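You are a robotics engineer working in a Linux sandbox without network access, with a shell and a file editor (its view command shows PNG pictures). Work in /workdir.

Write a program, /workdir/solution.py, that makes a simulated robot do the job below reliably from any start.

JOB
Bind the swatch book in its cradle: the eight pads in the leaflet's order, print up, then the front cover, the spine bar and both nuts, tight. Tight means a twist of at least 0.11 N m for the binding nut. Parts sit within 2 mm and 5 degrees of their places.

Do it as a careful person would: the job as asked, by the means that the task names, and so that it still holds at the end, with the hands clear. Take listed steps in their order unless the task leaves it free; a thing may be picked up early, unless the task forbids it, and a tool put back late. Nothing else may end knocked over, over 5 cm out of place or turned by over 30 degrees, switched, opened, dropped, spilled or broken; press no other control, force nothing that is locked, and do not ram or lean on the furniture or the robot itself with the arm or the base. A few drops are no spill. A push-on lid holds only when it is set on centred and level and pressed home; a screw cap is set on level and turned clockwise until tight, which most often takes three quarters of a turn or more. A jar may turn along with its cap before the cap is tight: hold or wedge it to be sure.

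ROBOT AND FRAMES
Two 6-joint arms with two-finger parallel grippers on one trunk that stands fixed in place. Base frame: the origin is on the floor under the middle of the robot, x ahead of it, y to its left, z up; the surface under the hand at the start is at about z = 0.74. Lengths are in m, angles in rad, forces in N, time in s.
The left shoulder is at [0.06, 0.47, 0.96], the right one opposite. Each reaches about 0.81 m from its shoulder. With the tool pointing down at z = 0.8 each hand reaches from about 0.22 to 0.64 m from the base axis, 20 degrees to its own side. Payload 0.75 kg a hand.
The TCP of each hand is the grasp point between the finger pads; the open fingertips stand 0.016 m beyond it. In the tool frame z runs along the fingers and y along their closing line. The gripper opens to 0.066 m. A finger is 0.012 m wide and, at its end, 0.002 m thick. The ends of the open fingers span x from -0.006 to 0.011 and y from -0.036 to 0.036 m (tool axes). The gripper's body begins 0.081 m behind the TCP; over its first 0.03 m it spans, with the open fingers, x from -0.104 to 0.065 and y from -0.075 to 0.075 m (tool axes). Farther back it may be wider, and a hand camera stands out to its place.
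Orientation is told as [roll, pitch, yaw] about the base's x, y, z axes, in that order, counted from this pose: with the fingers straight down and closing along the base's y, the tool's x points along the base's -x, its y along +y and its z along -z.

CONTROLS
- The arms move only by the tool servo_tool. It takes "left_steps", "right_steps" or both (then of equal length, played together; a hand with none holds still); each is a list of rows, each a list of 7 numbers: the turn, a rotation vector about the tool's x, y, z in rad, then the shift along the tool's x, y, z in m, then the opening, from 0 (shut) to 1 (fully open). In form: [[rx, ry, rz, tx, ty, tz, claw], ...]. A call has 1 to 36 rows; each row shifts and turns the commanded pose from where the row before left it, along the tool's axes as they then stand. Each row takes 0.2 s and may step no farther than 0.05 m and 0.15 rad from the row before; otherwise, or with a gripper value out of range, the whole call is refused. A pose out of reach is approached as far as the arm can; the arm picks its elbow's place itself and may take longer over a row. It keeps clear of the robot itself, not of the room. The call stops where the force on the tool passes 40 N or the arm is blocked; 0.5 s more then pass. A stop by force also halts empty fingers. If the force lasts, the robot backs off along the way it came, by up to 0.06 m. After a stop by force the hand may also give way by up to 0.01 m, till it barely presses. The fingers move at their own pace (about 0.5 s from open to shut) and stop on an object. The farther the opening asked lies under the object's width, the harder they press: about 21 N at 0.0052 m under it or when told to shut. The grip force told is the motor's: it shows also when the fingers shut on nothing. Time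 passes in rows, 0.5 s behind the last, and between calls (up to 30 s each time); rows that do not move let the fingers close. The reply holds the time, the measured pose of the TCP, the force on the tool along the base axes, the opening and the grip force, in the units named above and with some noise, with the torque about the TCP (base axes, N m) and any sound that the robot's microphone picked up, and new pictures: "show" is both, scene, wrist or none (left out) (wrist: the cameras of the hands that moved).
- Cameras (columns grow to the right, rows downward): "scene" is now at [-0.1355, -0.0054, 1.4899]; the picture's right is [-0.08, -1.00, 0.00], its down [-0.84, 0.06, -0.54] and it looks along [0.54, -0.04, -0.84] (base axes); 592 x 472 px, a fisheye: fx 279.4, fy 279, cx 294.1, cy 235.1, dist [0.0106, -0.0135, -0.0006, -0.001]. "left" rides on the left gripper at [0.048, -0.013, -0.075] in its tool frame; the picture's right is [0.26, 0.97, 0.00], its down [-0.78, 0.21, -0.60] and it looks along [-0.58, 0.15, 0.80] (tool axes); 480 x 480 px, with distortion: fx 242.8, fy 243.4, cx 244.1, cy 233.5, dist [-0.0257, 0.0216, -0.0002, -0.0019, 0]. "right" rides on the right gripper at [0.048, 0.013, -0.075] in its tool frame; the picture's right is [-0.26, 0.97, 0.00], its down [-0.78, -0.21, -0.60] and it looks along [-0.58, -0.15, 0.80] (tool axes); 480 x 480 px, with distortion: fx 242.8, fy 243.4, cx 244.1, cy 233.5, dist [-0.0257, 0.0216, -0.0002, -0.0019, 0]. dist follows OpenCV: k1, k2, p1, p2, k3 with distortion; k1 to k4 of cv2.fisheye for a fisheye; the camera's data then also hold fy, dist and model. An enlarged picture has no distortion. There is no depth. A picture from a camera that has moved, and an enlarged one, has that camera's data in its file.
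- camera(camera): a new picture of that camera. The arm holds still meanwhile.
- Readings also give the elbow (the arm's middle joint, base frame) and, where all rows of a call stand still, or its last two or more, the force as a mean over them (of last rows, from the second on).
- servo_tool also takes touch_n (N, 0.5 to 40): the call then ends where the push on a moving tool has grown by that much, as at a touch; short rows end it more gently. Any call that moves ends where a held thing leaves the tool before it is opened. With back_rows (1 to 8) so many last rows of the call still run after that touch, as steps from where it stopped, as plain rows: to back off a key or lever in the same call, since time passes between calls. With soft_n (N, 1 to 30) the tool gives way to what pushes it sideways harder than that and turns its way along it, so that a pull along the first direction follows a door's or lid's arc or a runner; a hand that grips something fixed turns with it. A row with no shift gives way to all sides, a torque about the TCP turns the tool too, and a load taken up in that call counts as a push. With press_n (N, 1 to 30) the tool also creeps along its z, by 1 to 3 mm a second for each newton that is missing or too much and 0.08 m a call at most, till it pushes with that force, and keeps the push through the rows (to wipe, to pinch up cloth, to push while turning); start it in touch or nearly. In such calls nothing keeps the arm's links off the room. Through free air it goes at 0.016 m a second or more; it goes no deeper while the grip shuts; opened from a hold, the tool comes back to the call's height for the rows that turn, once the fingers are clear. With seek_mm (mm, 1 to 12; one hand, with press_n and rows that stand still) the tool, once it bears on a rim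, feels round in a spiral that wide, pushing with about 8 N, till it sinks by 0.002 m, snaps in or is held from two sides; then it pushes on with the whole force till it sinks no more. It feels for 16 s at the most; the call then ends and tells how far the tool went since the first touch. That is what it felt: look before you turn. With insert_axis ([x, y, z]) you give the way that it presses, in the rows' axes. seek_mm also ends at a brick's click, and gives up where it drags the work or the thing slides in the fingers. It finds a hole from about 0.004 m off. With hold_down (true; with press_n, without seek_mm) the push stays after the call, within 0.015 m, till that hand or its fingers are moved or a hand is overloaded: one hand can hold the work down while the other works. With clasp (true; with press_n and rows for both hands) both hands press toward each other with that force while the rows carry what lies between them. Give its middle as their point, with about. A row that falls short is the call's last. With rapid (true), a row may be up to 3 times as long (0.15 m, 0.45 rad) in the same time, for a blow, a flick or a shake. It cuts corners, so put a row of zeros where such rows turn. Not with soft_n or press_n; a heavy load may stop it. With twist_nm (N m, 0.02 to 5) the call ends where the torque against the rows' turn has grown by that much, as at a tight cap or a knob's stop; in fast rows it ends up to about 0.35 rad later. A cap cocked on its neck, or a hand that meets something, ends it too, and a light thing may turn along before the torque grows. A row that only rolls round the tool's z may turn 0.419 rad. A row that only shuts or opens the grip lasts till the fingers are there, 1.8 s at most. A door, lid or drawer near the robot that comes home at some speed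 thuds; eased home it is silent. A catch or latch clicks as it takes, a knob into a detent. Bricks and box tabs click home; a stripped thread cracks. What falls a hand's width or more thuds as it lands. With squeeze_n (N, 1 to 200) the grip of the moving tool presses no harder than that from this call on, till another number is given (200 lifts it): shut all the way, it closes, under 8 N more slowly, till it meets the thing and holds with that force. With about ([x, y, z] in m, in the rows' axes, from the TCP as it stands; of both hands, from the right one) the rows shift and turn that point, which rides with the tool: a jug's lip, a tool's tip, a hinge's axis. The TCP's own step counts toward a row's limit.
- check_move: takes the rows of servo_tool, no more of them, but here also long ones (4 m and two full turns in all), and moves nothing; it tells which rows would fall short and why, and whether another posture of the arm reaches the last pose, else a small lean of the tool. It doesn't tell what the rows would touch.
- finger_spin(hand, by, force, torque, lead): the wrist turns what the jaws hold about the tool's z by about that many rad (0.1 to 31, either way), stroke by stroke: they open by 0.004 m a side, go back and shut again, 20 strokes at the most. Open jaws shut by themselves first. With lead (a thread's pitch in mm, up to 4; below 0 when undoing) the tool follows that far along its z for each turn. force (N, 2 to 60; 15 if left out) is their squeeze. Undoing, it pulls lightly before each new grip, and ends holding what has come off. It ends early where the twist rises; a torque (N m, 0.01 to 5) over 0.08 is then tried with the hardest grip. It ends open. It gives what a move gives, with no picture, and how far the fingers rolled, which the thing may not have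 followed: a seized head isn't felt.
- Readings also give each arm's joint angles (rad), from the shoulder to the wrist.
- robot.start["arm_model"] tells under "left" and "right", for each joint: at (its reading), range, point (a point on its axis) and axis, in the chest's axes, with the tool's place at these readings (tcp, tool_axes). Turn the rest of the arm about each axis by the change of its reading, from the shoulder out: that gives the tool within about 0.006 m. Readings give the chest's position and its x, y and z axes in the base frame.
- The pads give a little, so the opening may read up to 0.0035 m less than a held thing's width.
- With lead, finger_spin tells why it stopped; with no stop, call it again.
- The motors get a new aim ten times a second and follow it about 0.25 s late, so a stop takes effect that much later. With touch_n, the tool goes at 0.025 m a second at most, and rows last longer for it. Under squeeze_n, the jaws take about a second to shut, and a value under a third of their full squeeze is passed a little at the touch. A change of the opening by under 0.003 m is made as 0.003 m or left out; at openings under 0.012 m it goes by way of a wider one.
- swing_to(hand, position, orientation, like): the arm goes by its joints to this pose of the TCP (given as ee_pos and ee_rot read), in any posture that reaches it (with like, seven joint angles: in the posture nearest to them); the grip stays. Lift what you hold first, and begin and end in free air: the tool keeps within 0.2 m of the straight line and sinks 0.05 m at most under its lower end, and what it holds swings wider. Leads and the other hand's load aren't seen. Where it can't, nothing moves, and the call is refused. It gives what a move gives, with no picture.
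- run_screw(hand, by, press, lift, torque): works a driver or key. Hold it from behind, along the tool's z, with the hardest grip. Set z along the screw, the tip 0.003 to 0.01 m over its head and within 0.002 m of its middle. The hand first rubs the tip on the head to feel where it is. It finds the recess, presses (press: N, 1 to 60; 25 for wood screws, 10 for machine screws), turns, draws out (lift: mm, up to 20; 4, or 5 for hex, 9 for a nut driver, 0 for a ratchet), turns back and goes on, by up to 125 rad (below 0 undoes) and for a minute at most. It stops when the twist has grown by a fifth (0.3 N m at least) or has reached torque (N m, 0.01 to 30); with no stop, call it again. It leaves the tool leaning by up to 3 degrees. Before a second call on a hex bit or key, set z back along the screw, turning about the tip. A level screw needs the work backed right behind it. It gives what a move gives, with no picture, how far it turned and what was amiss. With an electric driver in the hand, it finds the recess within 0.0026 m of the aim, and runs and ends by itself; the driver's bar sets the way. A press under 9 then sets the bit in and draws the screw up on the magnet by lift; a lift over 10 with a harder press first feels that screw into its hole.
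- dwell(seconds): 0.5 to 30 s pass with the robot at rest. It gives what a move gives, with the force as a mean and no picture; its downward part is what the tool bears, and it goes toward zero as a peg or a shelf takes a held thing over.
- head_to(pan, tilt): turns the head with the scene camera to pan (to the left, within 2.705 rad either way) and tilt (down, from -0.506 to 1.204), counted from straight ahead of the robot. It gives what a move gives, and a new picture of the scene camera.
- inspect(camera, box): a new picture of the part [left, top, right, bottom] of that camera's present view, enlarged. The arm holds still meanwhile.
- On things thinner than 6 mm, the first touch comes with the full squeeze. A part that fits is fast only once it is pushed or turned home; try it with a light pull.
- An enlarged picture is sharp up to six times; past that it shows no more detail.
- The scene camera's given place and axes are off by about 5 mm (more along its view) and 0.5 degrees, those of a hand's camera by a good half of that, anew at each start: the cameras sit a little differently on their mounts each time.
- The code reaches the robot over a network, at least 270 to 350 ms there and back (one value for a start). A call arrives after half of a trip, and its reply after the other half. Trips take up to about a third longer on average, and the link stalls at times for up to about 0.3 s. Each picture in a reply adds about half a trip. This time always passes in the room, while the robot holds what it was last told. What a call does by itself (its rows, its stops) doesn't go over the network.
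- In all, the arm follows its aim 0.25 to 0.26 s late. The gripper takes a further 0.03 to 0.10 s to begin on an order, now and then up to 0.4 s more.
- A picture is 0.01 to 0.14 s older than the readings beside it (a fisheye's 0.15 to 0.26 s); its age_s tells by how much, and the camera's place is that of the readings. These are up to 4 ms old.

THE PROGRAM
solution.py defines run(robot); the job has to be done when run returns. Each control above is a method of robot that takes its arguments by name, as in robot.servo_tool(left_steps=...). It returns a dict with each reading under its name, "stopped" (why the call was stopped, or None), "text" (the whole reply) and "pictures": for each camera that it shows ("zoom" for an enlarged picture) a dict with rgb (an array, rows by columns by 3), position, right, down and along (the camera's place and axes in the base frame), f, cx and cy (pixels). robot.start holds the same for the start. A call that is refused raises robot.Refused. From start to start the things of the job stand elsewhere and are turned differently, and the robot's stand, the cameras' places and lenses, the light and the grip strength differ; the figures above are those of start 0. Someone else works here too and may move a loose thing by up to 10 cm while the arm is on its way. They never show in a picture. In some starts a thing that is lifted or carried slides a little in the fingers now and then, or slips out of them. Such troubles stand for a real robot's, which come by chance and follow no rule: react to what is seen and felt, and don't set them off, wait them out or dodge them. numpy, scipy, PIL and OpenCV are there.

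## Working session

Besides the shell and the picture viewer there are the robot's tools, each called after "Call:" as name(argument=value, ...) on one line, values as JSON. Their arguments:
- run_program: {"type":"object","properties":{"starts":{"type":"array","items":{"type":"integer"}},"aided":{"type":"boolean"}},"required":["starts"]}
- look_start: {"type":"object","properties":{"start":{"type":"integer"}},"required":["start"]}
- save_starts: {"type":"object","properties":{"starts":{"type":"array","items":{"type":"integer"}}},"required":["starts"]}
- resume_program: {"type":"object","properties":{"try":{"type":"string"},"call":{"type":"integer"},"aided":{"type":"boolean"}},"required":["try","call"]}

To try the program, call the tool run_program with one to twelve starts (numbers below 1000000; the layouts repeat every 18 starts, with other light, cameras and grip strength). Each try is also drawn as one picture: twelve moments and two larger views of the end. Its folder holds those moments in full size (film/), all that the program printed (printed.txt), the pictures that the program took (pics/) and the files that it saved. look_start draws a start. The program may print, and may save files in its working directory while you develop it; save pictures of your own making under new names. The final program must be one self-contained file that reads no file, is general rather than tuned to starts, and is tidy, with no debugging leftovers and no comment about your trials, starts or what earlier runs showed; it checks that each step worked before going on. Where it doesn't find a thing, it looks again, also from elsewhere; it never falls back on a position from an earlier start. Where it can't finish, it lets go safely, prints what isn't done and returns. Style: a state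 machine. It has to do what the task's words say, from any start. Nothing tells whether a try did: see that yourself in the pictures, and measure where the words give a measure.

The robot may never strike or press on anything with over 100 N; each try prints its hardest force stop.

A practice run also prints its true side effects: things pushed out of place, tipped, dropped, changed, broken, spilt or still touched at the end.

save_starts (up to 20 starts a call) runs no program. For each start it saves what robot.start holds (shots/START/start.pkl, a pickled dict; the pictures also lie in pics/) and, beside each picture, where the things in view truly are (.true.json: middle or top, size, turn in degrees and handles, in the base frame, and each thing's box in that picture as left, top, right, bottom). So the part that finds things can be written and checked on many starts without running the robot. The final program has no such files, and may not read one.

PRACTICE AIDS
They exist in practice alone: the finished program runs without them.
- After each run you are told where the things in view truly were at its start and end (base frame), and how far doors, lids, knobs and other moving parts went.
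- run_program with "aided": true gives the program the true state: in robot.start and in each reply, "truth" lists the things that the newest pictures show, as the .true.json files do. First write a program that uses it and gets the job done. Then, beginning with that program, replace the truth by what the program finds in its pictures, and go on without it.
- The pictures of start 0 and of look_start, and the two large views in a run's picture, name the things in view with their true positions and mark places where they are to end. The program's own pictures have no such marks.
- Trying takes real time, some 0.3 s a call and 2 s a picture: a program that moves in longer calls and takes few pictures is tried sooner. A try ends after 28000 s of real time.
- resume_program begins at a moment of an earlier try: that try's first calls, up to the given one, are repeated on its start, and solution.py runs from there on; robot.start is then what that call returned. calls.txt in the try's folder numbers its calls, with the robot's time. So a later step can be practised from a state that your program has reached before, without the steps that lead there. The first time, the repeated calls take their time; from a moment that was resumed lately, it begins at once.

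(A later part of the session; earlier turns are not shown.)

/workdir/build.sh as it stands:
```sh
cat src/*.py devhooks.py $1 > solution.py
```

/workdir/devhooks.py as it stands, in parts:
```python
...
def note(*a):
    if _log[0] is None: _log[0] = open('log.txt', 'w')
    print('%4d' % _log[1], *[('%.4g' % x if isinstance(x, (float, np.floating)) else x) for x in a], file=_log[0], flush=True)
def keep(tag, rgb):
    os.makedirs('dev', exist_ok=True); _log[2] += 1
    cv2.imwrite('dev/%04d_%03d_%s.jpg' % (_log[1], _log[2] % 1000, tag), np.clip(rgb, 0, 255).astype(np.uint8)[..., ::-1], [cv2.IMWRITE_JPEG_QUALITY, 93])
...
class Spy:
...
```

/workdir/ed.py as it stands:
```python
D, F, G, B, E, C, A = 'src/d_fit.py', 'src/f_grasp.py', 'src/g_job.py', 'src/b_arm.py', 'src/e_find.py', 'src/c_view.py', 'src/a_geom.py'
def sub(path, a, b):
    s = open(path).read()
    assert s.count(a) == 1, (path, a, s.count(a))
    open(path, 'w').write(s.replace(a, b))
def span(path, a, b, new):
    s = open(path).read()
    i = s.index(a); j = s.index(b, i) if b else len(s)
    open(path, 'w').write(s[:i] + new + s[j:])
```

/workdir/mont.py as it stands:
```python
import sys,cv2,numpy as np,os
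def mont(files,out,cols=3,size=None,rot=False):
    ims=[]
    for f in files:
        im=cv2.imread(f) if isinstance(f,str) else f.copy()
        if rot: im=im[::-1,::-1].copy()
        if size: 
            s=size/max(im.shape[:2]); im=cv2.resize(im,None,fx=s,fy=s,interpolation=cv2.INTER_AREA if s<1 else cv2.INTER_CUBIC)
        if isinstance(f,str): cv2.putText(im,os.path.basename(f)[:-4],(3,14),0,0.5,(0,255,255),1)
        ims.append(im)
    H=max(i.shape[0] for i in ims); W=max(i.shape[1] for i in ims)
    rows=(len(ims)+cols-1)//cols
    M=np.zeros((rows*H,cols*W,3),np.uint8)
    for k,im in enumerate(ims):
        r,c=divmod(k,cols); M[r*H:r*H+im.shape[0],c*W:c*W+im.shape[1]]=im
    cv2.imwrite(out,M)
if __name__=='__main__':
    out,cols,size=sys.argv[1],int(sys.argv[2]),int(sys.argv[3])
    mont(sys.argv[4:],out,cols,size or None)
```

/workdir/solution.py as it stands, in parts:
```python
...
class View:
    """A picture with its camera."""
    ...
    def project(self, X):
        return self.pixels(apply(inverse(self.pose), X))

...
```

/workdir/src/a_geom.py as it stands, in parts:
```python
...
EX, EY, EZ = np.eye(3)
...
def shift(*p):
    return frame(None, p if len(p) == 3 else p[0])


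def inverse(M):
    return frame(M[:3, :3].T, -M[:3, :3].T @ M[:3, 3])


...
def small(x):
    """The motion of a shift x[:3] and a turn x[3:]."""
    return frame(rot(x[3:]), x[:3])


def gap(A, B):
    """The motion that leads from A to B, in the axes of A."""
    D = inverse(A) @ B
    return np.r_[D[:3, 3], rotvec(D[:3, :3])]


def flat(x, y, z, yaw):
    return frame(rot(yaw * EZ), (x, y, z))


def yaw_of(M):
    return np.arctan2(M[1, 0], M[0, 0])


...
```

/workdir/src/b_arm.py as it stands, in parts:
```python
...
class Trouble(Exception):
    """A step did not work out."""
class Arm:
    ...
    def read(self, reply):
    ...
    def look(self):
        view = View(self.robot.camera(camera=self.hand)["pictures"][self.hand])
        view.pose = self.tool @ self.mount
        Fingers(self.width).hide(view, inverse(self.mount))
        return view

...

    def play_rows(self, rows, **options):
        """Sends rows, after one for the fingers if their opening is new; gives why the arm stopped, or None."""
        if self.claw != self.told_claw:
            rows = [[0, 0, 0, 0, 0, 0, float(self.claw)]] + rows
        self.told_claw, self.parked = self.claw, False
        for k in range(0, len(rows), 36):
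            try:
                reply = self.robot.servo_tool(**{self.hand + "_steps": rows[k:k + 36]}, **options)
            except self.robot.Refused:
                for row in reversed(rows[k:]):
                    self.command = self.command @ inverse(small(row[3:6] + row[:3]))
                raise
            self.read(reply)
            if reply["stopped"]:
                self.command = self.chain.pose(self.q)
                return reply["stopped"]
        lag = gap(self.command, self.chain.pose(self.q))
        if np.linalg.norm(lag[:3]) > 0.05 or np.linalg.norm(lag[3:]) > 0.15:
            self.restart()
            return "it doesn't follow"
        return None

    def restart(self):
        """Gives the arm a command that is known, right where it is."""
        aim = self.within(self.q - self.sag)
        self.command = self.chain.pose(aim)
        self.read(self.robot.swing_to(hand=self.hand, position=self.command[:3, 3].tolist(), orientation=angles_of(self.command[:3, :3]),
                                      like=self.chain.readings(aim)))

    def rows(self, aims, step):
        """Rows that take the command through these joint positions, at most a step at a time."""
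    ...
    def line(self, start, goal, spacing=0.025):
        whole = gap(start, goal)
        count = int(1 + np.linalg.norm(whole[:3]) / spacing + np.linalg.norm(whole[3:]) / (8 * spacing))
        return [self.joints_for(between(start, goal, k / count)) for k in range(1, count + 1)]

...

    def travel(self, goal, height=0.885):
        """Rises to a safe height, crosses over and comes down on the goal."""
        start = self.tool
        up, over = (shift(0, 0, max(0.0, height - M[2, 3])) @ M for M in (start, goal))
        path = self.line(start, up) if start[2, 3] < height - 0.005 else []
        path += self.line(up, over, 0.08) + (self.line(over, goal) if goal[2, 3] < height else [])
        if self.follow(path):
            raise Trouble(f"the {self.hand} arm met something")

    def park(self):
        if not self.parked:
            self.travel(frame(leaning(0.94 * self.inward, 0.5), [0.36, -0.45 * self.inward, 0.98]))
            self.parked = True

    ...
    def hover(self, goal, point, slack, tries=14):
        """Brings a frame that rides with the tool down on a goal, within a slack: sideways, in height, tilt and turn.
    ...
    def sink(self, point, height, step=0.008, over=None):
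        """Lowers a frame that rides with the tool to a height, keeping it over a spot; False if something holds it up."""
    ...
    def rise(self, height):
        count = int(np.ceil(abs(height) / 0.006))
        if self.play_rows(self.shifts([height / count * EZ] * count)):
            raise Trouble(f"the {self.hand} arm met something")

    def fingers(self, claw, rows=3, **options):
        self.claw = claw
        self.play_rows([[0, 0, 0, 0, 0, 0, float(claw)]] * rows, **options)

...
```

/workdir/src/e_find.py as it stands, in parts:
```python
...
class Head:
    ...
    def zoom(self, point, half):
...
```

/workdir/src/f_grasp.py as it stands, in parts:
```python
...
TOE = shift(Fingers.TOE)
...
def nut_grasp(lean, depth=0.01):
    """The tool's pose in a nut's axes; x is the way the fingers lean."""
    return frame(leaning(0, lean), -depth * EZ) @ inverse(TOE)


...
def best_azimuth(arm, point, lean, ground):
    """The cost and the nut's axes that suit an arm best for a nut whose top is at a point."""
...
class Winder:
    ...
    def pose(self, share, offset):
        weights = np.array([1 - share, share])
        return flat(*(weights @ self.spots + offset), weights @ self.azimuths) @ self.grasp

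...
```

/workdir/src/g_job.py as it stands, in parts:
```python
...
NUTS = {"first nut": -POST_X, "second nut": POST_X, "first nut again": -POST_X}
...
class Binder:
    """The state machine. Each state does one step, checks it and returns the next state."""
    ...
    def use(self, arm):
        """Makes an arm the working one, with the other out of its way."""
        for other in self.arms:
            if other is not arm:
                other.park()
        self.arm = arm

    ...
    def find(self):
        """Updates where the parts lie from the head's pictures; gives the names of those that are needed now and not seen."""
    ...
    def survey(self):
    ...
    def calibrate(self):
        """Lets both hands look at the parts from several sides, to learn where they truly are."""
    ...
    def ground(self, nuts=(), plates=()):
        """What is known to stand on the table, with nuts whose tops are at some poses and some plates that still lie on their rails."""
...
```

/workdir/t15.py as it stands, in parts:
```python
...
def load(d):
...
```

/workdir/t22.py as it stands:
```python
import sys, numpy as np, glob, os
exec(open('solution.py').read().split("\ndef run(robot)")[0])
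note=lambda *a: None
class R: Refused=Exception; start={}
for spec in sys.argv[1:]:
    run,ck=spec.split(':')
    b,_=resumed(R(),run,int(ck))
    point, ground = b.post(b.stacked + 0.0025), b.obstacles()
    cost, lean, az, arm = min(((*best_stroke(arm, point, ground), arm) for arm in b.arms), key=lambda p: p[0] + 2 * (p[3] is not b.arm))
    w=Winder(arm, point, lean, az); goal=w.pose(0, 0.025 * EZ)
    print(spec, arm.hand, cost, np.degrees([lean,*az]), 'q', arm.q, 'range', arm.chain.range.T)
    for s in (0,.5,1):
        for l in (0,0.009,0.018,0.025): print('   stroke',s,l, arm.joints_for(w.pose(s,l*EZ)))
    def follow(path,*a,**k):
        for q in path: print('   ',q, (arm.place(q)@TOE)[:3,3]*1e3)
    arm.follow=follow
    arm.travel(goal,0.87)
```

```bash
cd /workdir && ls runs/048_start97/dev | tail -12; ls runs/048_start101/dev | tail -12;  ls runs/048_start94/dev | tail -8
```

```text
1020.ckpt
1024.ckpt
1024_109_trouble.jpg
1026.ckpt
1030.ckpt
1030_110_plan.jpg
1034_111_book.jpg
1036_112_nut.jpg
1038_113_nut.jpg
1040_114_nut.jpg
1042_115_nut.jpg
1068.ckpt
1146.ckpt
1150.ckpt
1150_119_trouble.jpg
1152.ckpt
1156.ckpt
1156_120_plan.jpg
1160_121_book.jpg
1162_122_nut.jpg
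1164_123_nut.jpg
1166_124_nut.jpg
1168_125_nut.jpg
1198.ckpt
0754_116_nut.jpg
0976.ckpt
0979_117_book.jpg
0981_118_nut.jpg
0983_119_nut.jpg
0985_120_nut.jpg
0987_121_nut.jpg
1013.ckpt
```

```bash
cd /workdir && python3 mont.py tmp/m.jpg 3 480 runs/048_start97/dev/1024_109_trouble.jpg runs/048_start97/dev/1034_111_book.jpg runs/048_start97/dev/1036_112_nut.jpg runs/048_start101/dev/1150_119_trouble.jpg runs/048_start101/dev/1160_121_book.jpg runs/048_start101/dev/1162_122_nut.jpg && echo ok
```

```text
ok
```

View /workdir/tmp/m.jpg

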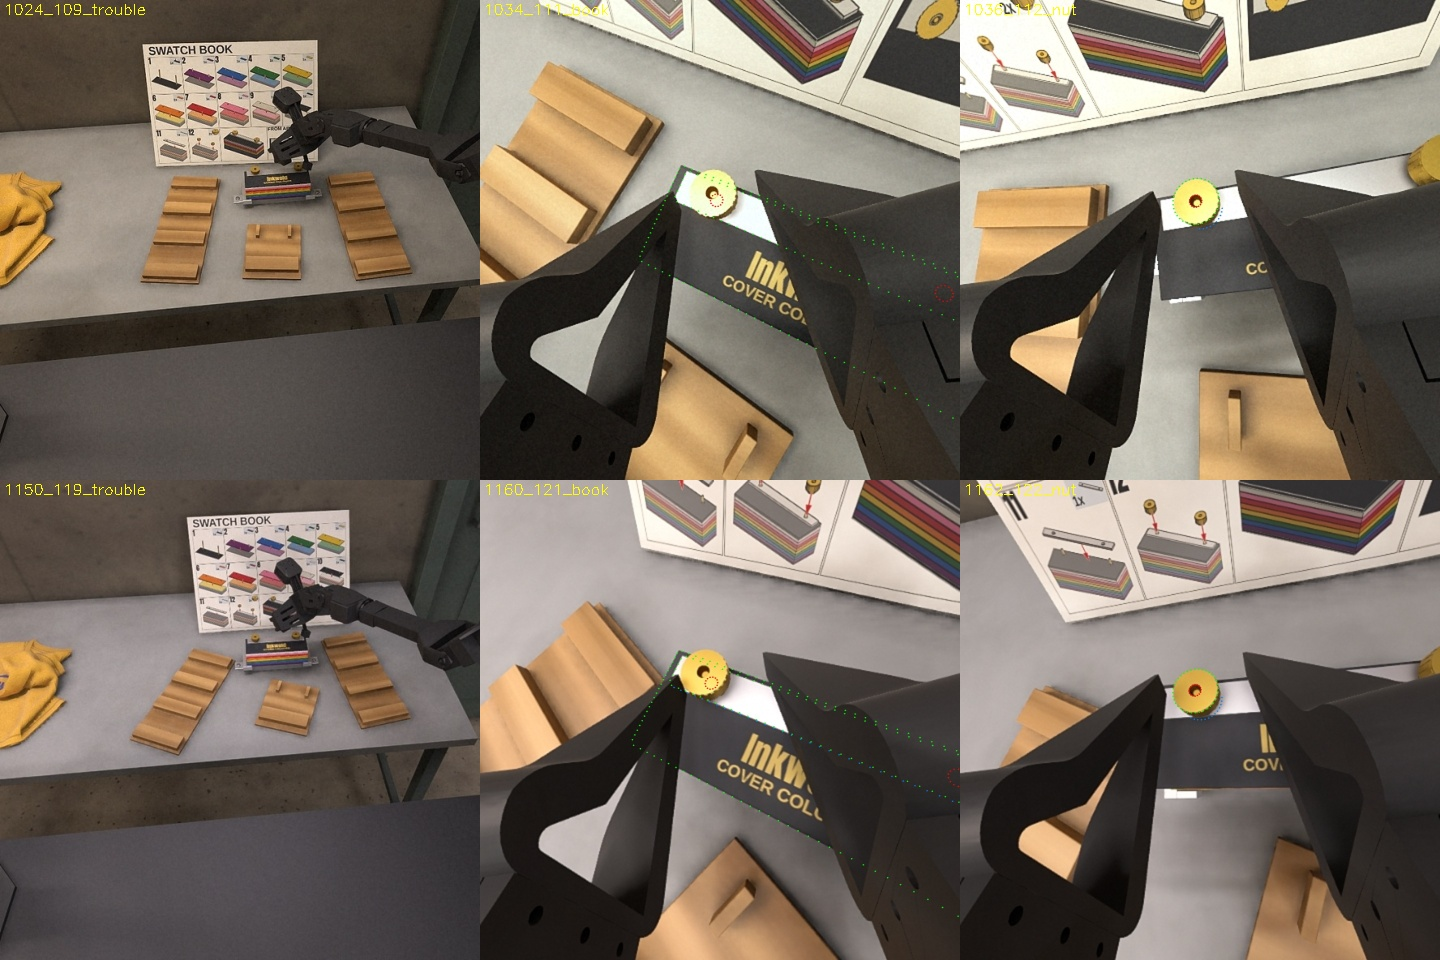

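```bash
cd /workdir && cp -r src src_v6 && cat > e29.py <<'EOF'
from ed import *
sub(B,'''    def play_rows(self, rows, **options):''','''    def before(self, rows):
        """The command as it stood before its latest rows."""
        M = self.command
        for row in reversed(rows):
            M = M @ inverse(small(row[3:6] + row[:3]))
        return M

    def play_rows(self, rows, **options):''')
span(B,'''                for row in reversed(rows[k:]):''','''    def restart(self):''','''                self.command = self.before(rows[k:])
                raise
            self.read(reply)
            if reply["stopped"]:
                self.command = self.chain.pose(self.q)
                return reply["stopped"]
            lag = gap(self.before(rows[k + 36:]), self.chain.pose(self.q))
            if np.linalg.norm(lag[:3]) > 0.05 or np.linalg.norm(lag[3:]) > 0.15:
                self.restart()
                return "it doesn't follow"
        return None

''')
span(B,'''    def travel(self, goal, height=0.885):''','''    def park(self):''','''    def arch(self, goal, height):
        start = self.tool
        up, over = (shift(0, 0, max(0.0, height - M[2, 3])) @ M for M in (start, goal))
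        path = self.line(start, up) if start[2, 3] < height - 0.005 else []
        return path + self.line(up, over, 0.08) + (self.line(over, goal) if goal[2, 3] < height else [])

    def travel(self, goal, height=0.885):
        """Rises to a safe height, crosses over and comes down on the goal; higher where the wrist has to roll the long way round."""
        path = self.arch(goal, height)
        if np.abs(np.diff([self.q] + path, axis=0)).max() > 3:
            path = self.arch(goal, height + 0.04)
            path[:-1] = [np.clip(q, -2.85, 2.85) for q in path[:-1]]
        if self.follow(path):
            raise Trouble(f"the {self.hand} arm met something")

''')
EOF
PYTHONPATH=. python3 e29.py && sed -n '/def before/,/def restart/p;/def arch/,/def park/p' src/b_arm.py && sh build.sh m0.py && python3 t22.py 048_start97:1020 048_start101:1146 048_start101:1156 | grep -v stroke | cut -c1-150
grep -E "TROUBLE|STOPPED" runs/0{3,4}*/log.txt | grep -v "not found" | grep -E "nut" | cut -c1-150 | awk -F: '{c[$1]++; if (c[$1]<=2) print}' | head -50
```

```text
    def before(self, rows):
        """The command as it stood before its latest rows."""
        M = self.command
        for row in reversed(rows):
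            M = M @ inverse(small(row[3:6] + row[:3]))
        return M

    def play_rows(self, rows, **options):
        """Sends rows, after one for the fingers if their opening is new; gives why the arm stopped, or None."""
        if self.claw != self.told_claw:
            rows = [[0, 0, 0, 0, 0, 0, float(self.claw)]] + rows
        self.told_claw, self.parked = self.claw, False
        for k in range(0, len(rows), 36):
            try:
                reply = self.robot.servo_tool(**{self.hand + "_steps": rows[k:k + 36]}, **options)
            except self.robot.Refused:
                self.command = self.before(rows[k:])
                raise
            self.read(reply)
            if reply["stopped"]:
                self.command = self.chain.pose(self.q)
                return reply["stopped"]
            lag = gap(self.before(rows[k + 36:]), self.chain.pose(self.q))
            if np.linalg.norm(lag[:3]) > 0.05 or np.linalg.norm(lag[3:]) > 0.15:
                self.restart()
                return "it doesn't follow"
        return None

    def restart(self):
    def arch(self, goal, height):
        start = self.tool
        up, over = (shift(0, 0, max(0.0, height - M[2, 3])) @ M for M in (start, goal))
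        path = self.line(start, up) if start[2, 3] < height - 0.005 else []
        return path + self.line(up, over, 0.08) + (self.line(over, goal) if goal[2, 3] < height else [])

    def travel(self, goal, height=0.885):
        """Rises to a safe height, crosses over and comes down on the goal; higher where the wrist has to roll the long way round."""
        path = self.arch(goal, height)
        if np.abs(np.diff([self.q] + path, axis=0)).max() > 3:
            path = self.arch(goal, height + 0.04)
            path[:-1] = [np.clip(q, -2.85, 2.85) for q in path[:-1]]
        if self.follow(path):
            raise Trouble(f"the {self.hand} arm met something")

    def park(self):
048_start97:1020 right 11.809888010276044 [46. 36.  4.] q [0.57 0.68 1.4  0.29 0.39 2.74] range [[-3.05 -1.82  0.03 -3.05 -1.83 -3.05]
 [ 3.05  1.22  3.11  3.05  2.2   3.05]]
    [0.57 0.65 1.39 0.26 0.43 2.77] [ 569.68 -110.19  859.3 ]
    [0.57 0.62 1.37 0.24 0.48 2.8 ] [ 569.68 -110.19  878.5 ]
    [0.57 0.59 1.35 0.22 0.52 2.82] [ 569.68 -110.19  897.7 ]
    [0.66 0.67 1.24 0.03 0.47 2.85] [571.62 -59.43 898.17]
    [ 0.75  0.77  1.08 -0.19  0.48 -2.85] [573.27  -7.89 899.02]
    [ 0.75  0.8   1.1  -0.21  0.43 -2.84] [573.28  -7.9  879.56]
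    [ 0.75  0.83  1.11 -0.23  0.39 -2.82] [573.28  -7.9  860.11]
    [ 0.75  0.86  1.12 -0.26  0.35 -2.79] [573.28  -7.9  840.67]
048_start101:1146 right 23.12951202269582 [54. 34.  8.] q [0.54 0.79 1.24 0.24 0.33 2.78] range [[-3.05 -1.82  0.03 -3.05 -1.83 -3.05]
 [ 3.05  1.22  3.11  3.05  2.2   3.05]]
    [0.54 0.76 1.23 0.22 0.37 2.8 ] [ 648.13 -115.11  860.51]
    [0.54 0.73 1.22 0.19 0.42 2.83] [ 648.13 -115.11  879.58]
    [0.54 0.7  1.2  0.17 0.46 2.85] [ 648.13 -115.11  898.64]
    [0.63 0.78 1.1  0.   0.38 2.85] [650.9  -64.76 899.43]
    [ 0.71  0.89  0.94 -0.24  0.36 -2.85] [653.37 -13.7  900.63]
    [ 0.71  0.91  0.96 -0.27  0.31 -2.85] [653.37 -13.74 881.12]
    [ 0.71  0.94  0.97 -0.3   0.28 -2.82] [653.37 -13.74 861.64]
    [ 0.71  0.97  0.98 -0.34  0.24 -2.78] [653.37 -13.74 842.16]
048_start101:1156 right 23.12951202269582 [54. 34.  8.] q [-0.23 -0.36  2.29  0.53  1.05  1.71] range [[-3.05 -1.82  0.03 -3.05 -1.83 -3.05]
 [ 3.05  1.22  3.11  3.05  2.2   3.05]]
    [-0.01 -0.27  2.26  0.58  0.85  1.88] [ 400.15 -384.75  959.75]
    [ 0.18 -0.15  2.2   0.61  0.65  2.02] [ 436.37 -331.6   951.2 ]
    [ 0.32 -0.01  2.1   0.61  0.49  2.15] [ 472.57 -278.49  942.69]
    [0.44 0.14 1.97 0.57 0.36 2.3 ] [ 508.77 -225.44  934.22]
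    [0.53 0.3  1.8  0.45 0.28 2.52] [ 544.95 -172.44  925.77]
    [0.6  0.47 1.58 0.21 0.23 2.84] [ 581.12 -119.48  917.36]
    [ 0.66  0.66  1.31 -0.07  0.26 -2.85] [617.22 -66.22 909.19]
    [ 0.71  0.89  0.94 -0.24  0.36 -2.85] [653.37 -13.7  900.63]
    [ 0.71  0.91  0.96 -0.27  0.31 -2.85] [653.37 -13.74 881.12]
    [ 0.71  0.94  0.97 -0.3   0.28 -2.82] [653.37 -13.74 861.64]
    [ 0.71  0.97  0.98 -0.34  0.24 -2.78] [653.37 -13.74 842.16]
runs/032_start16/log.txt: 380 TROUBLE the first nut isn't where it was
runs/032_start16/log.txt: 604 TROUBLE the second nut isn't where it was
runs/032_start9/log.txt: 363 TROUBLE the first nut isn't where it was
runs/032_start9/log.txt: 405 TROUBLE the nut doesn't go on the post
runs/033_start21/log.txt: 704 TROUBLE the nut doesn't go on the post
runs/033_start22/log.txt: 438 TROUBLE the nut doesn't go on the post
runs/033_start22/log.txt: 482 TROUBLE the nut doesn't go on the post
runs/033_start24/log.txt: 397 TROUBLE the first nut isn't where it was
runs/033_start26/log.txt: 452 TROUBLE the nut doesn't go on the post
runs/033_start26/log.txt: 488 TROUBLE the nut doesn't go on the post
runs/033_start29/log.txt: 556 TROUBLE the nut doesn't go on the post
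runs/033_start29/log.txt: 655 TROUBLE the nut doesn't go on the post
runs/033_start33/log.txt: 541 TROUBLE the nut doesn't go on the post
runs/033_start33/log.txt: 667 TROUBLE the nut doesn't go on the post
runs/034_start19/log.txt: 145 TROUBLE the second nut isn't where it was
runs/034_start21/log.txt: 163 TROUBLE the second nut isn't where it was
runs/034_start22/log.txt: 135 TROUBLE the second nut isn't where it was
runs/034_start22/log.txt: 157 TROUBLE the second nut isn't where it was
runs/034_start26/log.txt: 159 TROUBLE the second nut has left its place in the fingers
runs/034_start29/log.txt: 232 TROUBLE the nut doesn't go on the post
runs/034_start29/log.txt: 276 TROUBLE the nut doesn't go on the post
runs/034_start33/log.txt: 246 TROUBLE the second nut has left its place in the fingers
runs/034_start33/log.txt: 276 TROUBLE the second nut has left its place in the fingers
runs/035_start19/log.txt: 116 TROUBLE the second nut isn't where it was
runs/035_start21/log.txt: 159 TROUBLE the second nut has left its place in the fingers
runs/035_start21/log.txt: 179 TROUBLE the second nut isn't where it was
runs/035_start26/log.txt: 125 TROUBLE the second nut isn't where it was
runs/037_start36/log.txt: 133 TROUBLE the nut doesn't go on the post
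runs/037_start36/log.txt: 150 TROUBLE the first nut isn't where it was
runs/037_start37/log.txt: 141 TROUBLE the nut doesn't go on the post
runs/037_start39/log.txt: 197 TROUBLE the second nut isn't in the fingers
runs/037_start39/log.txt: 206 TROUBLE the second nut isn't where it was
runs/037_start42/log.txt: 148 TROUBLE the nut doesn't go on the post
runs/037_start42/log.txt: 164 TROUBLE the first nut isn't where it was
runs/037_start51/log.txt: 129 TROUBLE the second nut isn't where it was
runs/037_start51/log.txt: 136 TROUBLE the nut is out of reach
runs/040_start37/log.txt: 164 TROUBLE the nut doesn't go on the post
runs/040_start37/log.txt: 222 TROUBLE the first nut isn't where it was
runs/040_start39/log.txt: 156 TROUBLE the first nut isn't where it was
runs/040_start40/log.txt: 246 TROUBLE the second nut isn't where it was
runs/040_start40/log.txt: 466 TROUBLE the nut doesn't go on the post
runs/040_start41/log.txt: 267 TROUBLE the nut doesn't go on the post
runs/040_start42/log.txt: 180 TROUBLE the nut doesn't go on the post
runs/040_start42/log.txt: 195 TROUBLE the second nut isn't where it was
runs/040_start44/log.txt: 203 TROUBLE the nut doesn't go on the post
runs/040_start44/log.txt: 219 TROUBLE the first nut isn't where it was
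runs/040_start45/log.txt: 219 TROUBLE the nut doesn't go on the post
runs/040_start47/log.txt: 142 TROUBLE the second nut isn't where it was
runs/040_start51/log.txt: 189 TROUBLE the nut doesn't go on the post
runs/040_start51/log.txt: 210 TROUBLE the second nut isn't where it was
```

```bash
cd /workdir && cat > t24.py <<'EOF'
import sys,re,glob
tot=0
for run in sorted(glob.glob('runs/0[34]*')):
    try: L=open(f'{run}/log.txt').read().splitlines()
    except: continue
    part=state=None; ev=[]; picks=0
    for l in L:
        m=re.match(r"\s*(\d+) == (\S+) \['(.*?)'\]",l)
        if m: state,part=m[2],m[3]; picks+= state=='pick' and 'nut' in part
        if part and 'nut' in part and ('left the tool' in l or 'left its place' in l): ev.append((l.split()[0],state,part,'STOP' if 'STOPPED' in l else 'seen'))
    tot+=picks
    if ev: print(run[5:], ev[:4], open(f'{run}/printed.txt').read().strip().splitlines()[-1:])
print(tot)
EOF
python3 t24.py
```

```text
032_start9 [('408', 'recover', 'first nut', 'STOP')] ['Not done: first nut, second nut']
033_start19 [('415', 'recover', 'first nut', 'STOP')] ['ValueError: min() iterable argument is empty']
033_start26 [('455', 'recover', 'first nut', 'STOP'), ('516', 'pick', 'first nut', 'seen'), ('518', 'recover', 'first nut', 'STOP')] ['Not done: first nut, second nut, first nut again']
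034_start26 [('159', 'set_nut', 'second nut', 'seen')] ['The book is bound.']
034_start33 [('246', 'set_nut', 'second nut', 'seen'), ('276', 'set_nut', 'second nut', 'seen'), ('310', 'set_nut', 'second nut', 'seen'), ('340', 'set_nut', 'second nut', 'seen')] ['Not done: second nut']
035_start21 [('159', 'set_nut', 'second nut', 'seen')] ['Not done: second nut']
037_start36 [('180', 'set_nut', 'first nut', 'seen'), ('208', 'set_nut', 'first nut', 'seen')] ['Not done: first nut, second nut, first nut again']
040_start40 [('471', 'give_up', 'second nut', 'STOP')] ['Not done: second nut']
040_start42 [('185', 'recover', 'second nut', 'STOP')] ['Not done: second nut']
040_start44 [('209', 'recover', 'first nut', 'STOP')] ['Not done: first nut, second nut, first nut again']
042_start37 [('230', 'recover', 'second nut', 'STOP')] ['Not done: second nut']
042_start40 [('94', 'set_nut', 'first nut', 'STOP')] ['Not done: second nut']
048_start94 [('694', 'pick', 'second nut', 'STOP')] ['The book is bound.']
302
```

```bash
cd /workdir && cat m2.py m3.py && cat ed.py && grep -m3 "truth binding\|truth.*nut" runs/04*/log.txt | head -5 | cut -c1-200; python3 - <<'EOF'
import json,glob
f=sorted(glob.glob('/workdir/shots/*/pics/*scene*.true.json'))[0]
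d=json.load(open(f))
for x in (d if isinstance(d,list) else d.get('things',d)):
    if 'nut' in str(x): print(x)
EOF
```

```text
def run(robot):
    SKIP[0] = True
    Binder(Spy(robot)).run()

def run(robot):
    SKIP[0] = SHORT[0] = True
    Binder(Spy(robot)).run()
D, F, G, B, E, C, A = 'src/d_fit.py', 'src/f_grasp.py', 'src/g_job.py', 'src/b_arm.py', 'src/e_find.py', 'src/c_view.py', 'src/a_geom.py'
def sub(path, a, b):
    s = open(path).read()
    assert s.count(a) == 1, (path, a, s.count(a))
    open(path, 'w').write(s.replace(a, b))
def span(path, a, b, new):
    s = open(path).read()
    i = s.index(a); j = s.index(b, i) if b else len(s)
    open(path, 'w').write(s[:i] + new + s[j:])
runs/040_start36/log.txt:   7    truth binding nut [0.48, -0.482, 0.746] -128 0
runs/040_start36/log.txt:   7    truth binding nut [0.44, -0.435, 0.746] -95 0
runs/040_start36/log.txt: 156    truth binding nut [0.533, -0.06, 0.821] -131 0
runs/040_start37/log.txt:   7    truth binding nut [0.448, -0.327, 0.746] 112 0
runs/040_start37/log.txt:   7    truth binding nut [0.58, -0.341, 0.746] 101 0
{'name': 'binding nut', 'centre': [0.48, -0.482, 0.746], 'size': [0.02, 0.02, 0.012], 'yaw': -128.0, 'tilt': 0, 'foot_top_z': [0.74, 0.752]}
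{'name': 'binding nut', 'centre': [0.44, -0.435, 0.746], 'size': [0.02, 0.02, 0.012], 'yaw': -95.0, 'tilt': 0, 'foot_top_z': [0.74, 0.752]}
```

```bash
cd /workdir && cat > m5.py <<'EOF'

def run(robot):
    b = Binder(Spy(robot)); b.survey(); b.calibrate()
    rng = np.random.default_rng(int(abs(robot.start['left_joint angles'][0] * 1e6)))
    for n in [t for t in b.todo if t not in NUTS]: b.todo.remove(n)
    b.use(None); b.find()
    nuts = lambda: [x for x in b.robot.truth if 'nut' in x['name']]
    b.head.zoom([0.49, -0.38, 0.76], 100)
    T = nuts(); M = b.nuts[0]; t = min(T, key=lambda x: np.hypot(*(np.array(x['centre']) - M[:3, 3])[:2]))
    off = M[:3, 3] - 0.006 * EZ - t['centre']; homes = [np.array(x['centre']) + off for x in T]
    note('off', off * 1e3)
    arm, data = b.arms[1], []
    def pack(v): return dict(rgb=v.rgb, pose=v.pose, focal=v.focal, centre=v.centre, dist=v.dist, fisheye=v.fisheye, hidden=v.hidden)
    for k in range(5):
        b.use(None); b.find(); head = [pack(v) for v in b.head.views]
        b.head.zoom([0.49, -0.33, 0.76], 110); T = nuts(); note('truth', T)
        for j, t in enumerate(T):
            p = np.array(t['centre']) + off
            try:
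                b.use(arm); arm.claw = 0.62; looks = []
                cost, N = best_azimuth(arm, p + 0.006 * EZ, 0.45, b.ground())
                if np.isinf(cost): note('out of reach'); continue
                for turn in ((-0.9, 0.0) if k else (0.0,)):
                    arm.travel(shift(0, 0, 0.03) @ N @ flat(0, 0, 0, turn) @ nut_grasp(0.45), 0.82)
                    v = arm.look(); looks.append(pack(v)); keep('look', v.rgb)
                if k: data.append(dict(truth=t, p=p, head=head, looks=looks, grey=b.head.plan.grey, rails=[])); pickle.dump(data, open('nuts.pkl', 'wb'))
                if k == 4: continue
                uv = np.stack(np.meshgrid(np.arange(480.), np.arange(480.)), -1); G = v.ground(uv, p[2] + 0.002)
                L = np.log(v.image + 10); m = (L[..., 0] - L[..., 2] > 0.6) & (np.linalg.norm((G - p)[..., :2], axis=-1) < 0.022)
                if m.sum() > 200: N[:2, 3] = np.median(G[m], axis=0)[:2]
                N[2, 3] = p[2] + (0.006 if t['tilt'] < 20 or t['tilt'] > 160 else 0.004)
                arm.hover(shift(0, 0, 0.02) @ N @ nut_grasp(0.45) @ TOE, TOE, (0.002, 0.004, 0.03, 0.08))
                arm.sink(TOE, (N @ nut_grasp(0.45) @ TOE)[2, 3]); arm.fingers(0.0, 5, squeeze_n=200); note('width', arm.width); arm.rise(0.03)
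                home = homes[j % len(homes)] + [rng.uniform(-0.03, 0.01), rng.uniform(-0.01, 0.02), rng.uniform(0.06, 0.12)]
                arm.travel(flat(*home, yaw_of(N)) @ nut_grasp(rng.uniform(0.2, 0.7)), 0.82); arm.fingers(0.62)
            except Trouble as e:
                note('trouble', e); arm.fingers(0.62)
    b.use(None)
EOF
sh build.sh m5.py
```

```text
(no output)
```

Call:
run_program(starts=[1,5,9,16], aided=true)

```text
start 1: the program ran to its end; ended at 399 s after 151 calls; force stops 0; side effects: swatch nut1 on the floor; picture: runs/049_start1/film.png
truly, at the start (base frame, m): purple swatch pad middle [0.478, -0.188, 0.76], turned -93.0 degrees; blue swatch pad middle [0.42, 0.241, 0.76], turned -83.0 degrees; green swatch pad middle [0.587, 0.262, 0.76], turned -83.0 degrees; yellow swatch pad middle [0.31, -0.179, 0.76], turned -93.0 degrees; orange swatch pad middle [0.337, 0.231, 0.76], turned -83.0 degrees; red swatch pad middle [0.562, -0.193, 0.76], turned -93.0 degrees; pink swatch pad middle [0.504, 0.252, 0.76], turned -83.0 degrees; white swatch pad middle [0.394, -0.184, 0.76], turned -93.0 degrees; front cover middle [0.293, -0.008, 0.759], turned -90.0 degrees; spine bar middle [0.378, -0.008, 0.759], turned -90.0 degrees; binding nut middle [0.448, -0.327, 0.746], turned 112.0 degrees; binding nut middle [0.58, -0.34, 0.746], turned 101.0 degrees; pad rest middle [0.436, -0.186, 0.749], turned -93.0 degrees; cover rest middle [0.333, -0.008, 0.749], turned -90.0 degrees; pad rest middle [0.462, 0.246, 0.749], turned -83.0 degrees; back cover middle [0.518, 0.04, 0.791], turned -90.0 degrees
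truly, at the end (base frame, m):

start 5: the program ran to its end; ended at 247 s after 106 calls; force stops 0; side effects: swatch nut0 on the floor; swatch nut1 on the floor; picture: runs/049_start5/film.png
truly, at the start (base frame, m): purple swatch pad middle [0.54, -0.221, 0.76], turned -82.0 degrees; blue swatch pad middle [0.455, 0.221, 0.76], turned -94.0 degrees; green swatch pad middle [0.622, 0.209, 0.76], turned -94.0 degrees; yellow swatch pad middle [0.374, -0.245, 0.76], turned -82.0 degrees; orange swatch pad middle [0.371, 0.226, 0.76], turned -94.0 degrees; red swatch pad middle [0.623, -0.209, 0.76], turned -82.0 degrees; pink swatch pad middle [0.538, 0.215, 0.76], turned -94.0 degrees; white swatch pad middle [0.457, -0.233, 0.76], turned -82.0 degrees; front cover middle [0.409, -0.029, 0.759], turned -97.0 degrees; spine bar middle [0.493, -0.039, 0.759], turned -97.0 degrees; binding nut middle [0.411, -0.376, 0.746], turned 95.0 degrees; binding nut middle [0.474, -0.351, 0.746], turned 112.0 degrees; cover rest middle [0.449, -0.034, 0.749], turned -97.0 degrees; pad rest middle [0.498, -0.227, 0.749], turned -82.0 degrees; pad rest middle [0.496, 0.218, 0.749], turned -94.0 degrees; back cover middle [0.568, -0.01, 0.791], turned -90.0 degrees
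truly, at the end (base frame, m): purple swatch pad middle [0.54, -0.221, 0.76], turned -82.0 degrees; blue swatch pad middle [0.455, 0.221, 0.76], turned -94.0 degrees; green swatch pad middle [0.622, 0.209, 0.76], turned -94.0 degrees; yellow swatch pad middle [0.374, -0.245, 0.76], turned -82.0 degrees; orange swatch pad middle [0.371, 0.226, 0.76], turned -94.0 degrees; red swatch pad middle [0.623, -0.209, 0.76], turned -82.0 degrees; pink swatch pad middle [0.538, 0.215, 0.76], turned -94.0 degrees; white swatch pad middle [0.457, -0.233, 0.76], turned -82.0 degrees; front cover middle [0.409, -0.029, 0.759], turned -97.0 degrees; spine bar middle [0.493, -0.039, 0.759], turned -97.0 degrees; binding nut middle [0.778, -0.995, 0.006], turned -117.0 degrees; pad rest middle [0.498, -0.227, 0.749], turned -82.0 degrees; pad rest middle [0.496, 0.218, 0.749], turned -94.0 degrees; yellow t-shirt middle [0.558, 0.658, 0.753], its own corners (two of the hem, then the upper outer ends) [[0.352, 0.792, 0.742], [0.491, 0.493, 0.744], [0.585, 0.533, 0.741], [0.696, 0.878, 0.742]], the middle of its top edge [0.686, 0.587, 0.742], 58% lying open

start 9: the program ran to its end; ended at 608 s after 247 calls; force stops 0; side effects: none; picture: runs/049_start9/film.png
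truly, at the start (base frame, m): purple swatch pad middle [0.49, -0.215, 0.76], turned -98.0 degrees; blue swatch pad middle [0.416, 0.187, 0.76], turned -89.0 degrees; green swatch pad middle [0.584, 0.191, 0.76], turned -89.0 degrees; yellow swatch pad middle [0.324, -0.19, 0.76], turned -98.0 degrees; orange swatch pad middle [0.332, 0.185, 0.76], turned -89.0 degrees; red swatch pad middle [0.573, -0.227, 0.76], turned -98.0 degrees; pink swatch pad middle [0.5, 0.189, 0.76], turned -89.0 degrees; white swatch pad middle [0.407, -0.203, 0.76], turned -98.0 degrees; front cover middle [0.314, 0.007, 0.759], turned -105.0 degrees; spine bar middle [0.397, -0.015, 0.759], turned -105.0 degrees; binding nut middle [0.387, -0.334, 0.746], turned 117.0 degrees; binding nut middle [0.503, -0.373, 0.746], turned 95.0 degrees; cover rest middle [0.353, -0.003, 0.749], turned -105.0 degrees; pad rest middle [0.458, 0.188, 0.749], turned -89.0 degrees; back cover middle [0.518, -0.01, 0.791], turned -90.0 degrees; pad rest middle [0.449, -0.209, 0.749], turned -98.0 degrees
truly, at the end (base frame, m): purple swatch pad middle [0.49, -0.215, 0.76], turned -98.0 degrees; blue swatch pad middle [0.416, 0.187, 0.76], turned -89.0 degrees; green swatch pad middle [0.584, 0.191, 0.76], turned -89.0 degrees; yellow swatch pad middle [0.324, -0.19, 0.76], turned -98.0 degrees; orange swatch pad middle [0.332, 0.185, 0.76], turned -89.0 degrees; red swatch pad middle [0.573, -0.227, 0.76], turned -98.0 degrees; pink swatch pad middle [0.5, 0.189, 0.76], turned -89.0 degrees; white swatch pad middle [0.411, -0.2, 0.76], turned -94.0 degrees; front cover middle [0.314, 0.007, 0.759], turned -105.0 degrees; spine bar middle [0.397, -0.015, 0.759], turned -105.0 degrees; binding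 nut middle [0.439, -0.282, 0.748], turned 90.0 degrees; binding nut middle [0.521, -0.33, 0.749], turned 65.0 degrees; yellow t-shirt middle [0.508, 0.658, 0.753], its own corners (two of the hem, then the upper outer ends) [[0.302, 0.792, 0.742], [0.441, 0.493, 0.744], [0.535, 0.533, 0.741], [0.646, 0.878, 0.742]], the middle of its top edge [0.636, 0.587, 0.742], 58% lying open; pad rest middle [0.449, -0.209, 0.749], turned -98.0 degrees; pad rest middle [0.458, 0.188, 0.749], turned -89.0 degrees

start 16: the program ran to its end; ended at 425 s after 157 calls; force stops 0; side effects: none; picture: runs/049_start16/film.png
truly, at the start (base frame, m): purple swatch pad middle [0.554, -0.133, 0.76], turned -93.0 degrees; blue swatch pad middle [0.448, 0.33, 0.76], turned -85.0 degrees; green swatch pad middle [0.615, 0.345, 0.76], turned -85.0 degrees; yellow swatch pad middle [0.386, -0.125, 0.76], turned -93.0 degrees; orange swatch pad middle [0.364, 0.323, 0.76], turned -85.0 degrees; red swatch pad middle [0.637, -0.137, 0.76], turned -93.0 degrees; pink swatch pad middle [0.532, 0.337, 0.76], turned -85.0 degrees; white swatch pad middle [0.47, -0.129, 0.76], turned -93.0 degrees; front cover middle [0.397, 0.055, 0.759], turned -57.0 degrees; spine bar middle [0.468, 0.101, 0.759], turned -57.0 degrees; binding nut middle [0.446, -0.282, 0.746], turned -138.0 degrees; binding nut middle [0.644, -0.261, 0.746], turned 53.0 degrees; pad rest middle [0.512, -0.131, 0.749], turned -93.0 degrees; cover rest middle [0.43, 0.077, 0.749], turned -57.0 degrees; back cover middle [0.568, 0.09, 0.791], turned -90.0 degrees; pad rest middle [0.49, 0.334, 0.749], turned -85.0 degrees
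truly, at the end (base frame, m): purple swatch pad middle [0.554, -0.133, 0.76], turned -93.0 degrees; blue swatch pad middle [0.448, 0.33, 0.76], turned -85.0 degrees; green swatch pad middle [0.615, 0.345, 0.76], turned -85.0 degrees; yellow swatch pad middle [0.386, -0.125, 0.76], turned -93.0 degrees; orange swatch pad middle [0.364, 0.323, 0.76], turned -85.0 degrees; red swatch pad middle [0.655, -0.15, 0.76], turned -103.0 degrees; pink swatch pad middle [0.532, 0.337, 0.76], turned -85.0 degrees; white swatch pad middle [0.47, -0.129, 0.76], turned -93.0 degrees; front cover middle [0.397, 0.055, 0.759], turned -57.0 degrees; spine bar middle [0.468, 0.101, 0.759], turned -57.0 degrees; binding nut middle [0.45, -0.283, 0.746], turned -129.0 degrees; pad rest middle [0.49, 0.334, 0.749], turned -85.0 degrees; yellow t-shirt middle [0.558, 0.758, 0.753], its own corners (two of the hem, then the upper outer ends) [[0.351, 0.892, 0.742], [0.491, 0.593, 0.744], [0.585, 0.633, 0.741], [0.696, 0.978, 0.742]], the middle of its top edge [0.686, 0.687, 0.742], 58% lying open; pad rest middle [0.512, -0.131, 0.749], turned -93.0 degrees
```

```bash
cd /workdir && python3 - <<'EOF'
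import pickle,glob,numpy as np,cv2
exec(open('solution.py').read().split("\ndef run(robot)")[0])
tiles=[]
def unpack(d):
    v=View.__new__(View); v.__dict__.update(d); v.image=cv2.GaussianBlur(v.rgb.astype(np.float32),(0,0),0.7); return v
for f in sorted(glob.glob('runs/049_*/nuts.pkl')):
    for d in pickle.load(open(f,'rb')):
        t=d['truth']; print(f[5:17],t['centre'],t['yaw'],t['tilt'])
        row=[]
        hv=min([unpack(h) for h in d['head']],key=lambda v: np.abs(v.project(d['p'])-v.centre).max())
        for v,h in [(hv,30)]+[(unpack(l),55) for l in d['looks']]:
            u=v.project(d['p']); c=cv2.getRectSubPix(v.rgb,(2*h,2*h),tuple(float(x) for x in u)); row.append(cv2.resize(c,(150,150),interpolation=cv2.INTER_CUBIC))
        im=np.hstack(row); cv2.putText(im,'%d: %d'%(len(tiles),t['tilt']),(3,14),0,0.5,(0,0,255),1); tiles.append(im)
while len(tiles)%3: tiles.append(0*tiles[0])
cv2.imwrite('tmp/m.jpg',np.vstack([np.hstack(tiles[i:i+3]) for i in range(0,len(tiles),3)])[...,::-1])
EOF
grep -h "^ *[0-9]* truth" runs/049_*/log.txt | python3 -c "
import sys,re
for l in sys.stdin: print(l.split()[0], re.findall(r\"'centre': (\[.*?\]).*?'tilt': (\d+)\",l))"
```

```text
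049_start1/n [0.451, -0.263, 0.749] 157.0 90
049_start1/n [0.449, -0.346, 0.746] -132.0 180
049_start1/n [0.428, -0.346, 0.749] 97.0 90
049_start16/ [0.498, -0.268, 0.746] -130.0 0
049_start16/ [0.647, -0.312, 0.749] -170.0 90
049_start16/ [0.433, -0.268, 0.746] -131.0 0
049_start16/ [0.671, -0.206, 0.746] -92.0 180
049_start9/n [0.384, -0.325, 0.746] 116.0 0
049_start9/n [0.506, -0.401, 0.746] -129.0 180
049_start9/n [0.379, -0.421, 0.746] -120.0 180
049_start9/n [0.493, -0.418, 0.746] -130.0 180
049_start9/n [0.385, -0.34, 0.746] 108.0 0
049_start9/n [0.496, -0.4, 0.748] 68.0 47
049_start9/n [0.439, -0.282, 0.748] 90.0 47
049_start9/n [0.521, -0.33, 0.749] 65.0 90
60 [('[0.448, -0.327, 0.746]', '0'), ('[0.58, -0.34, 0.746]', '0')]
87 [('[0.451, -0.263, 0.749]', '90'), ('[0.168, -0.107, 0.006]', '0')]
108 [('[0.449, -0.346, 0.746]', '180')]
128 [('[0.428, -0.346, 0.749]', '90')]
151 []
55 [('[0.446, -0.282, 0.746]', '0'), ('[0.644, -0.261, 0.746]', '0')]
82 [('[0.498, -0.268, 0.746]', '0'), ('[0.647, -0.312, 0.749]', '90')]
119 [('[0.433, -0.268, 0.746]', '0'), ('[0.671, -0.206, 0.746]', '180')]
153 []
157 []
58 [('[0.411, -0.376, 0.746]', '0'), ('[0.474, -0.351, 0.746]', '0')]
94 [('[0.778, -0.995, 0.006]', '0'), ('[0.115, -0.729, 0.006]', '180')]
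98 [('[0.778, -0.995, 0.006]', '0'), ('[0.115, -0.729, 0.006]', '180')]
102 [('[0.778, -0.995, 0.006]', '0'), ('[0.115, -0.729, 0.006]', '180')]
106 [('[0.778, -0.995, 0.006]', '0'), ('[0.115, -0.729, 0.006]', '180')]
60 [('[0.387, -0.334, 0.746]', '0'), ('[0.503, -0.373, 0.746]', '0')]
97 [('[0.384, -0.325, 0.746]', '0'), ('[0.506, -0.401, 0.746]', '180')]
147 [('[0.379, -0.421, 0.746]', '180'), ('[0.493, -0.418, 0.746]', '180')]
189 [('[0.385, -0.34, 0.746]', '0'), ('[0.496, -0.4, 0.748]', '47')]
235 [('[0.439, -0.282, 0.748]', '47'), ('[0.521, -0.33, 0.749]', '90')]
```

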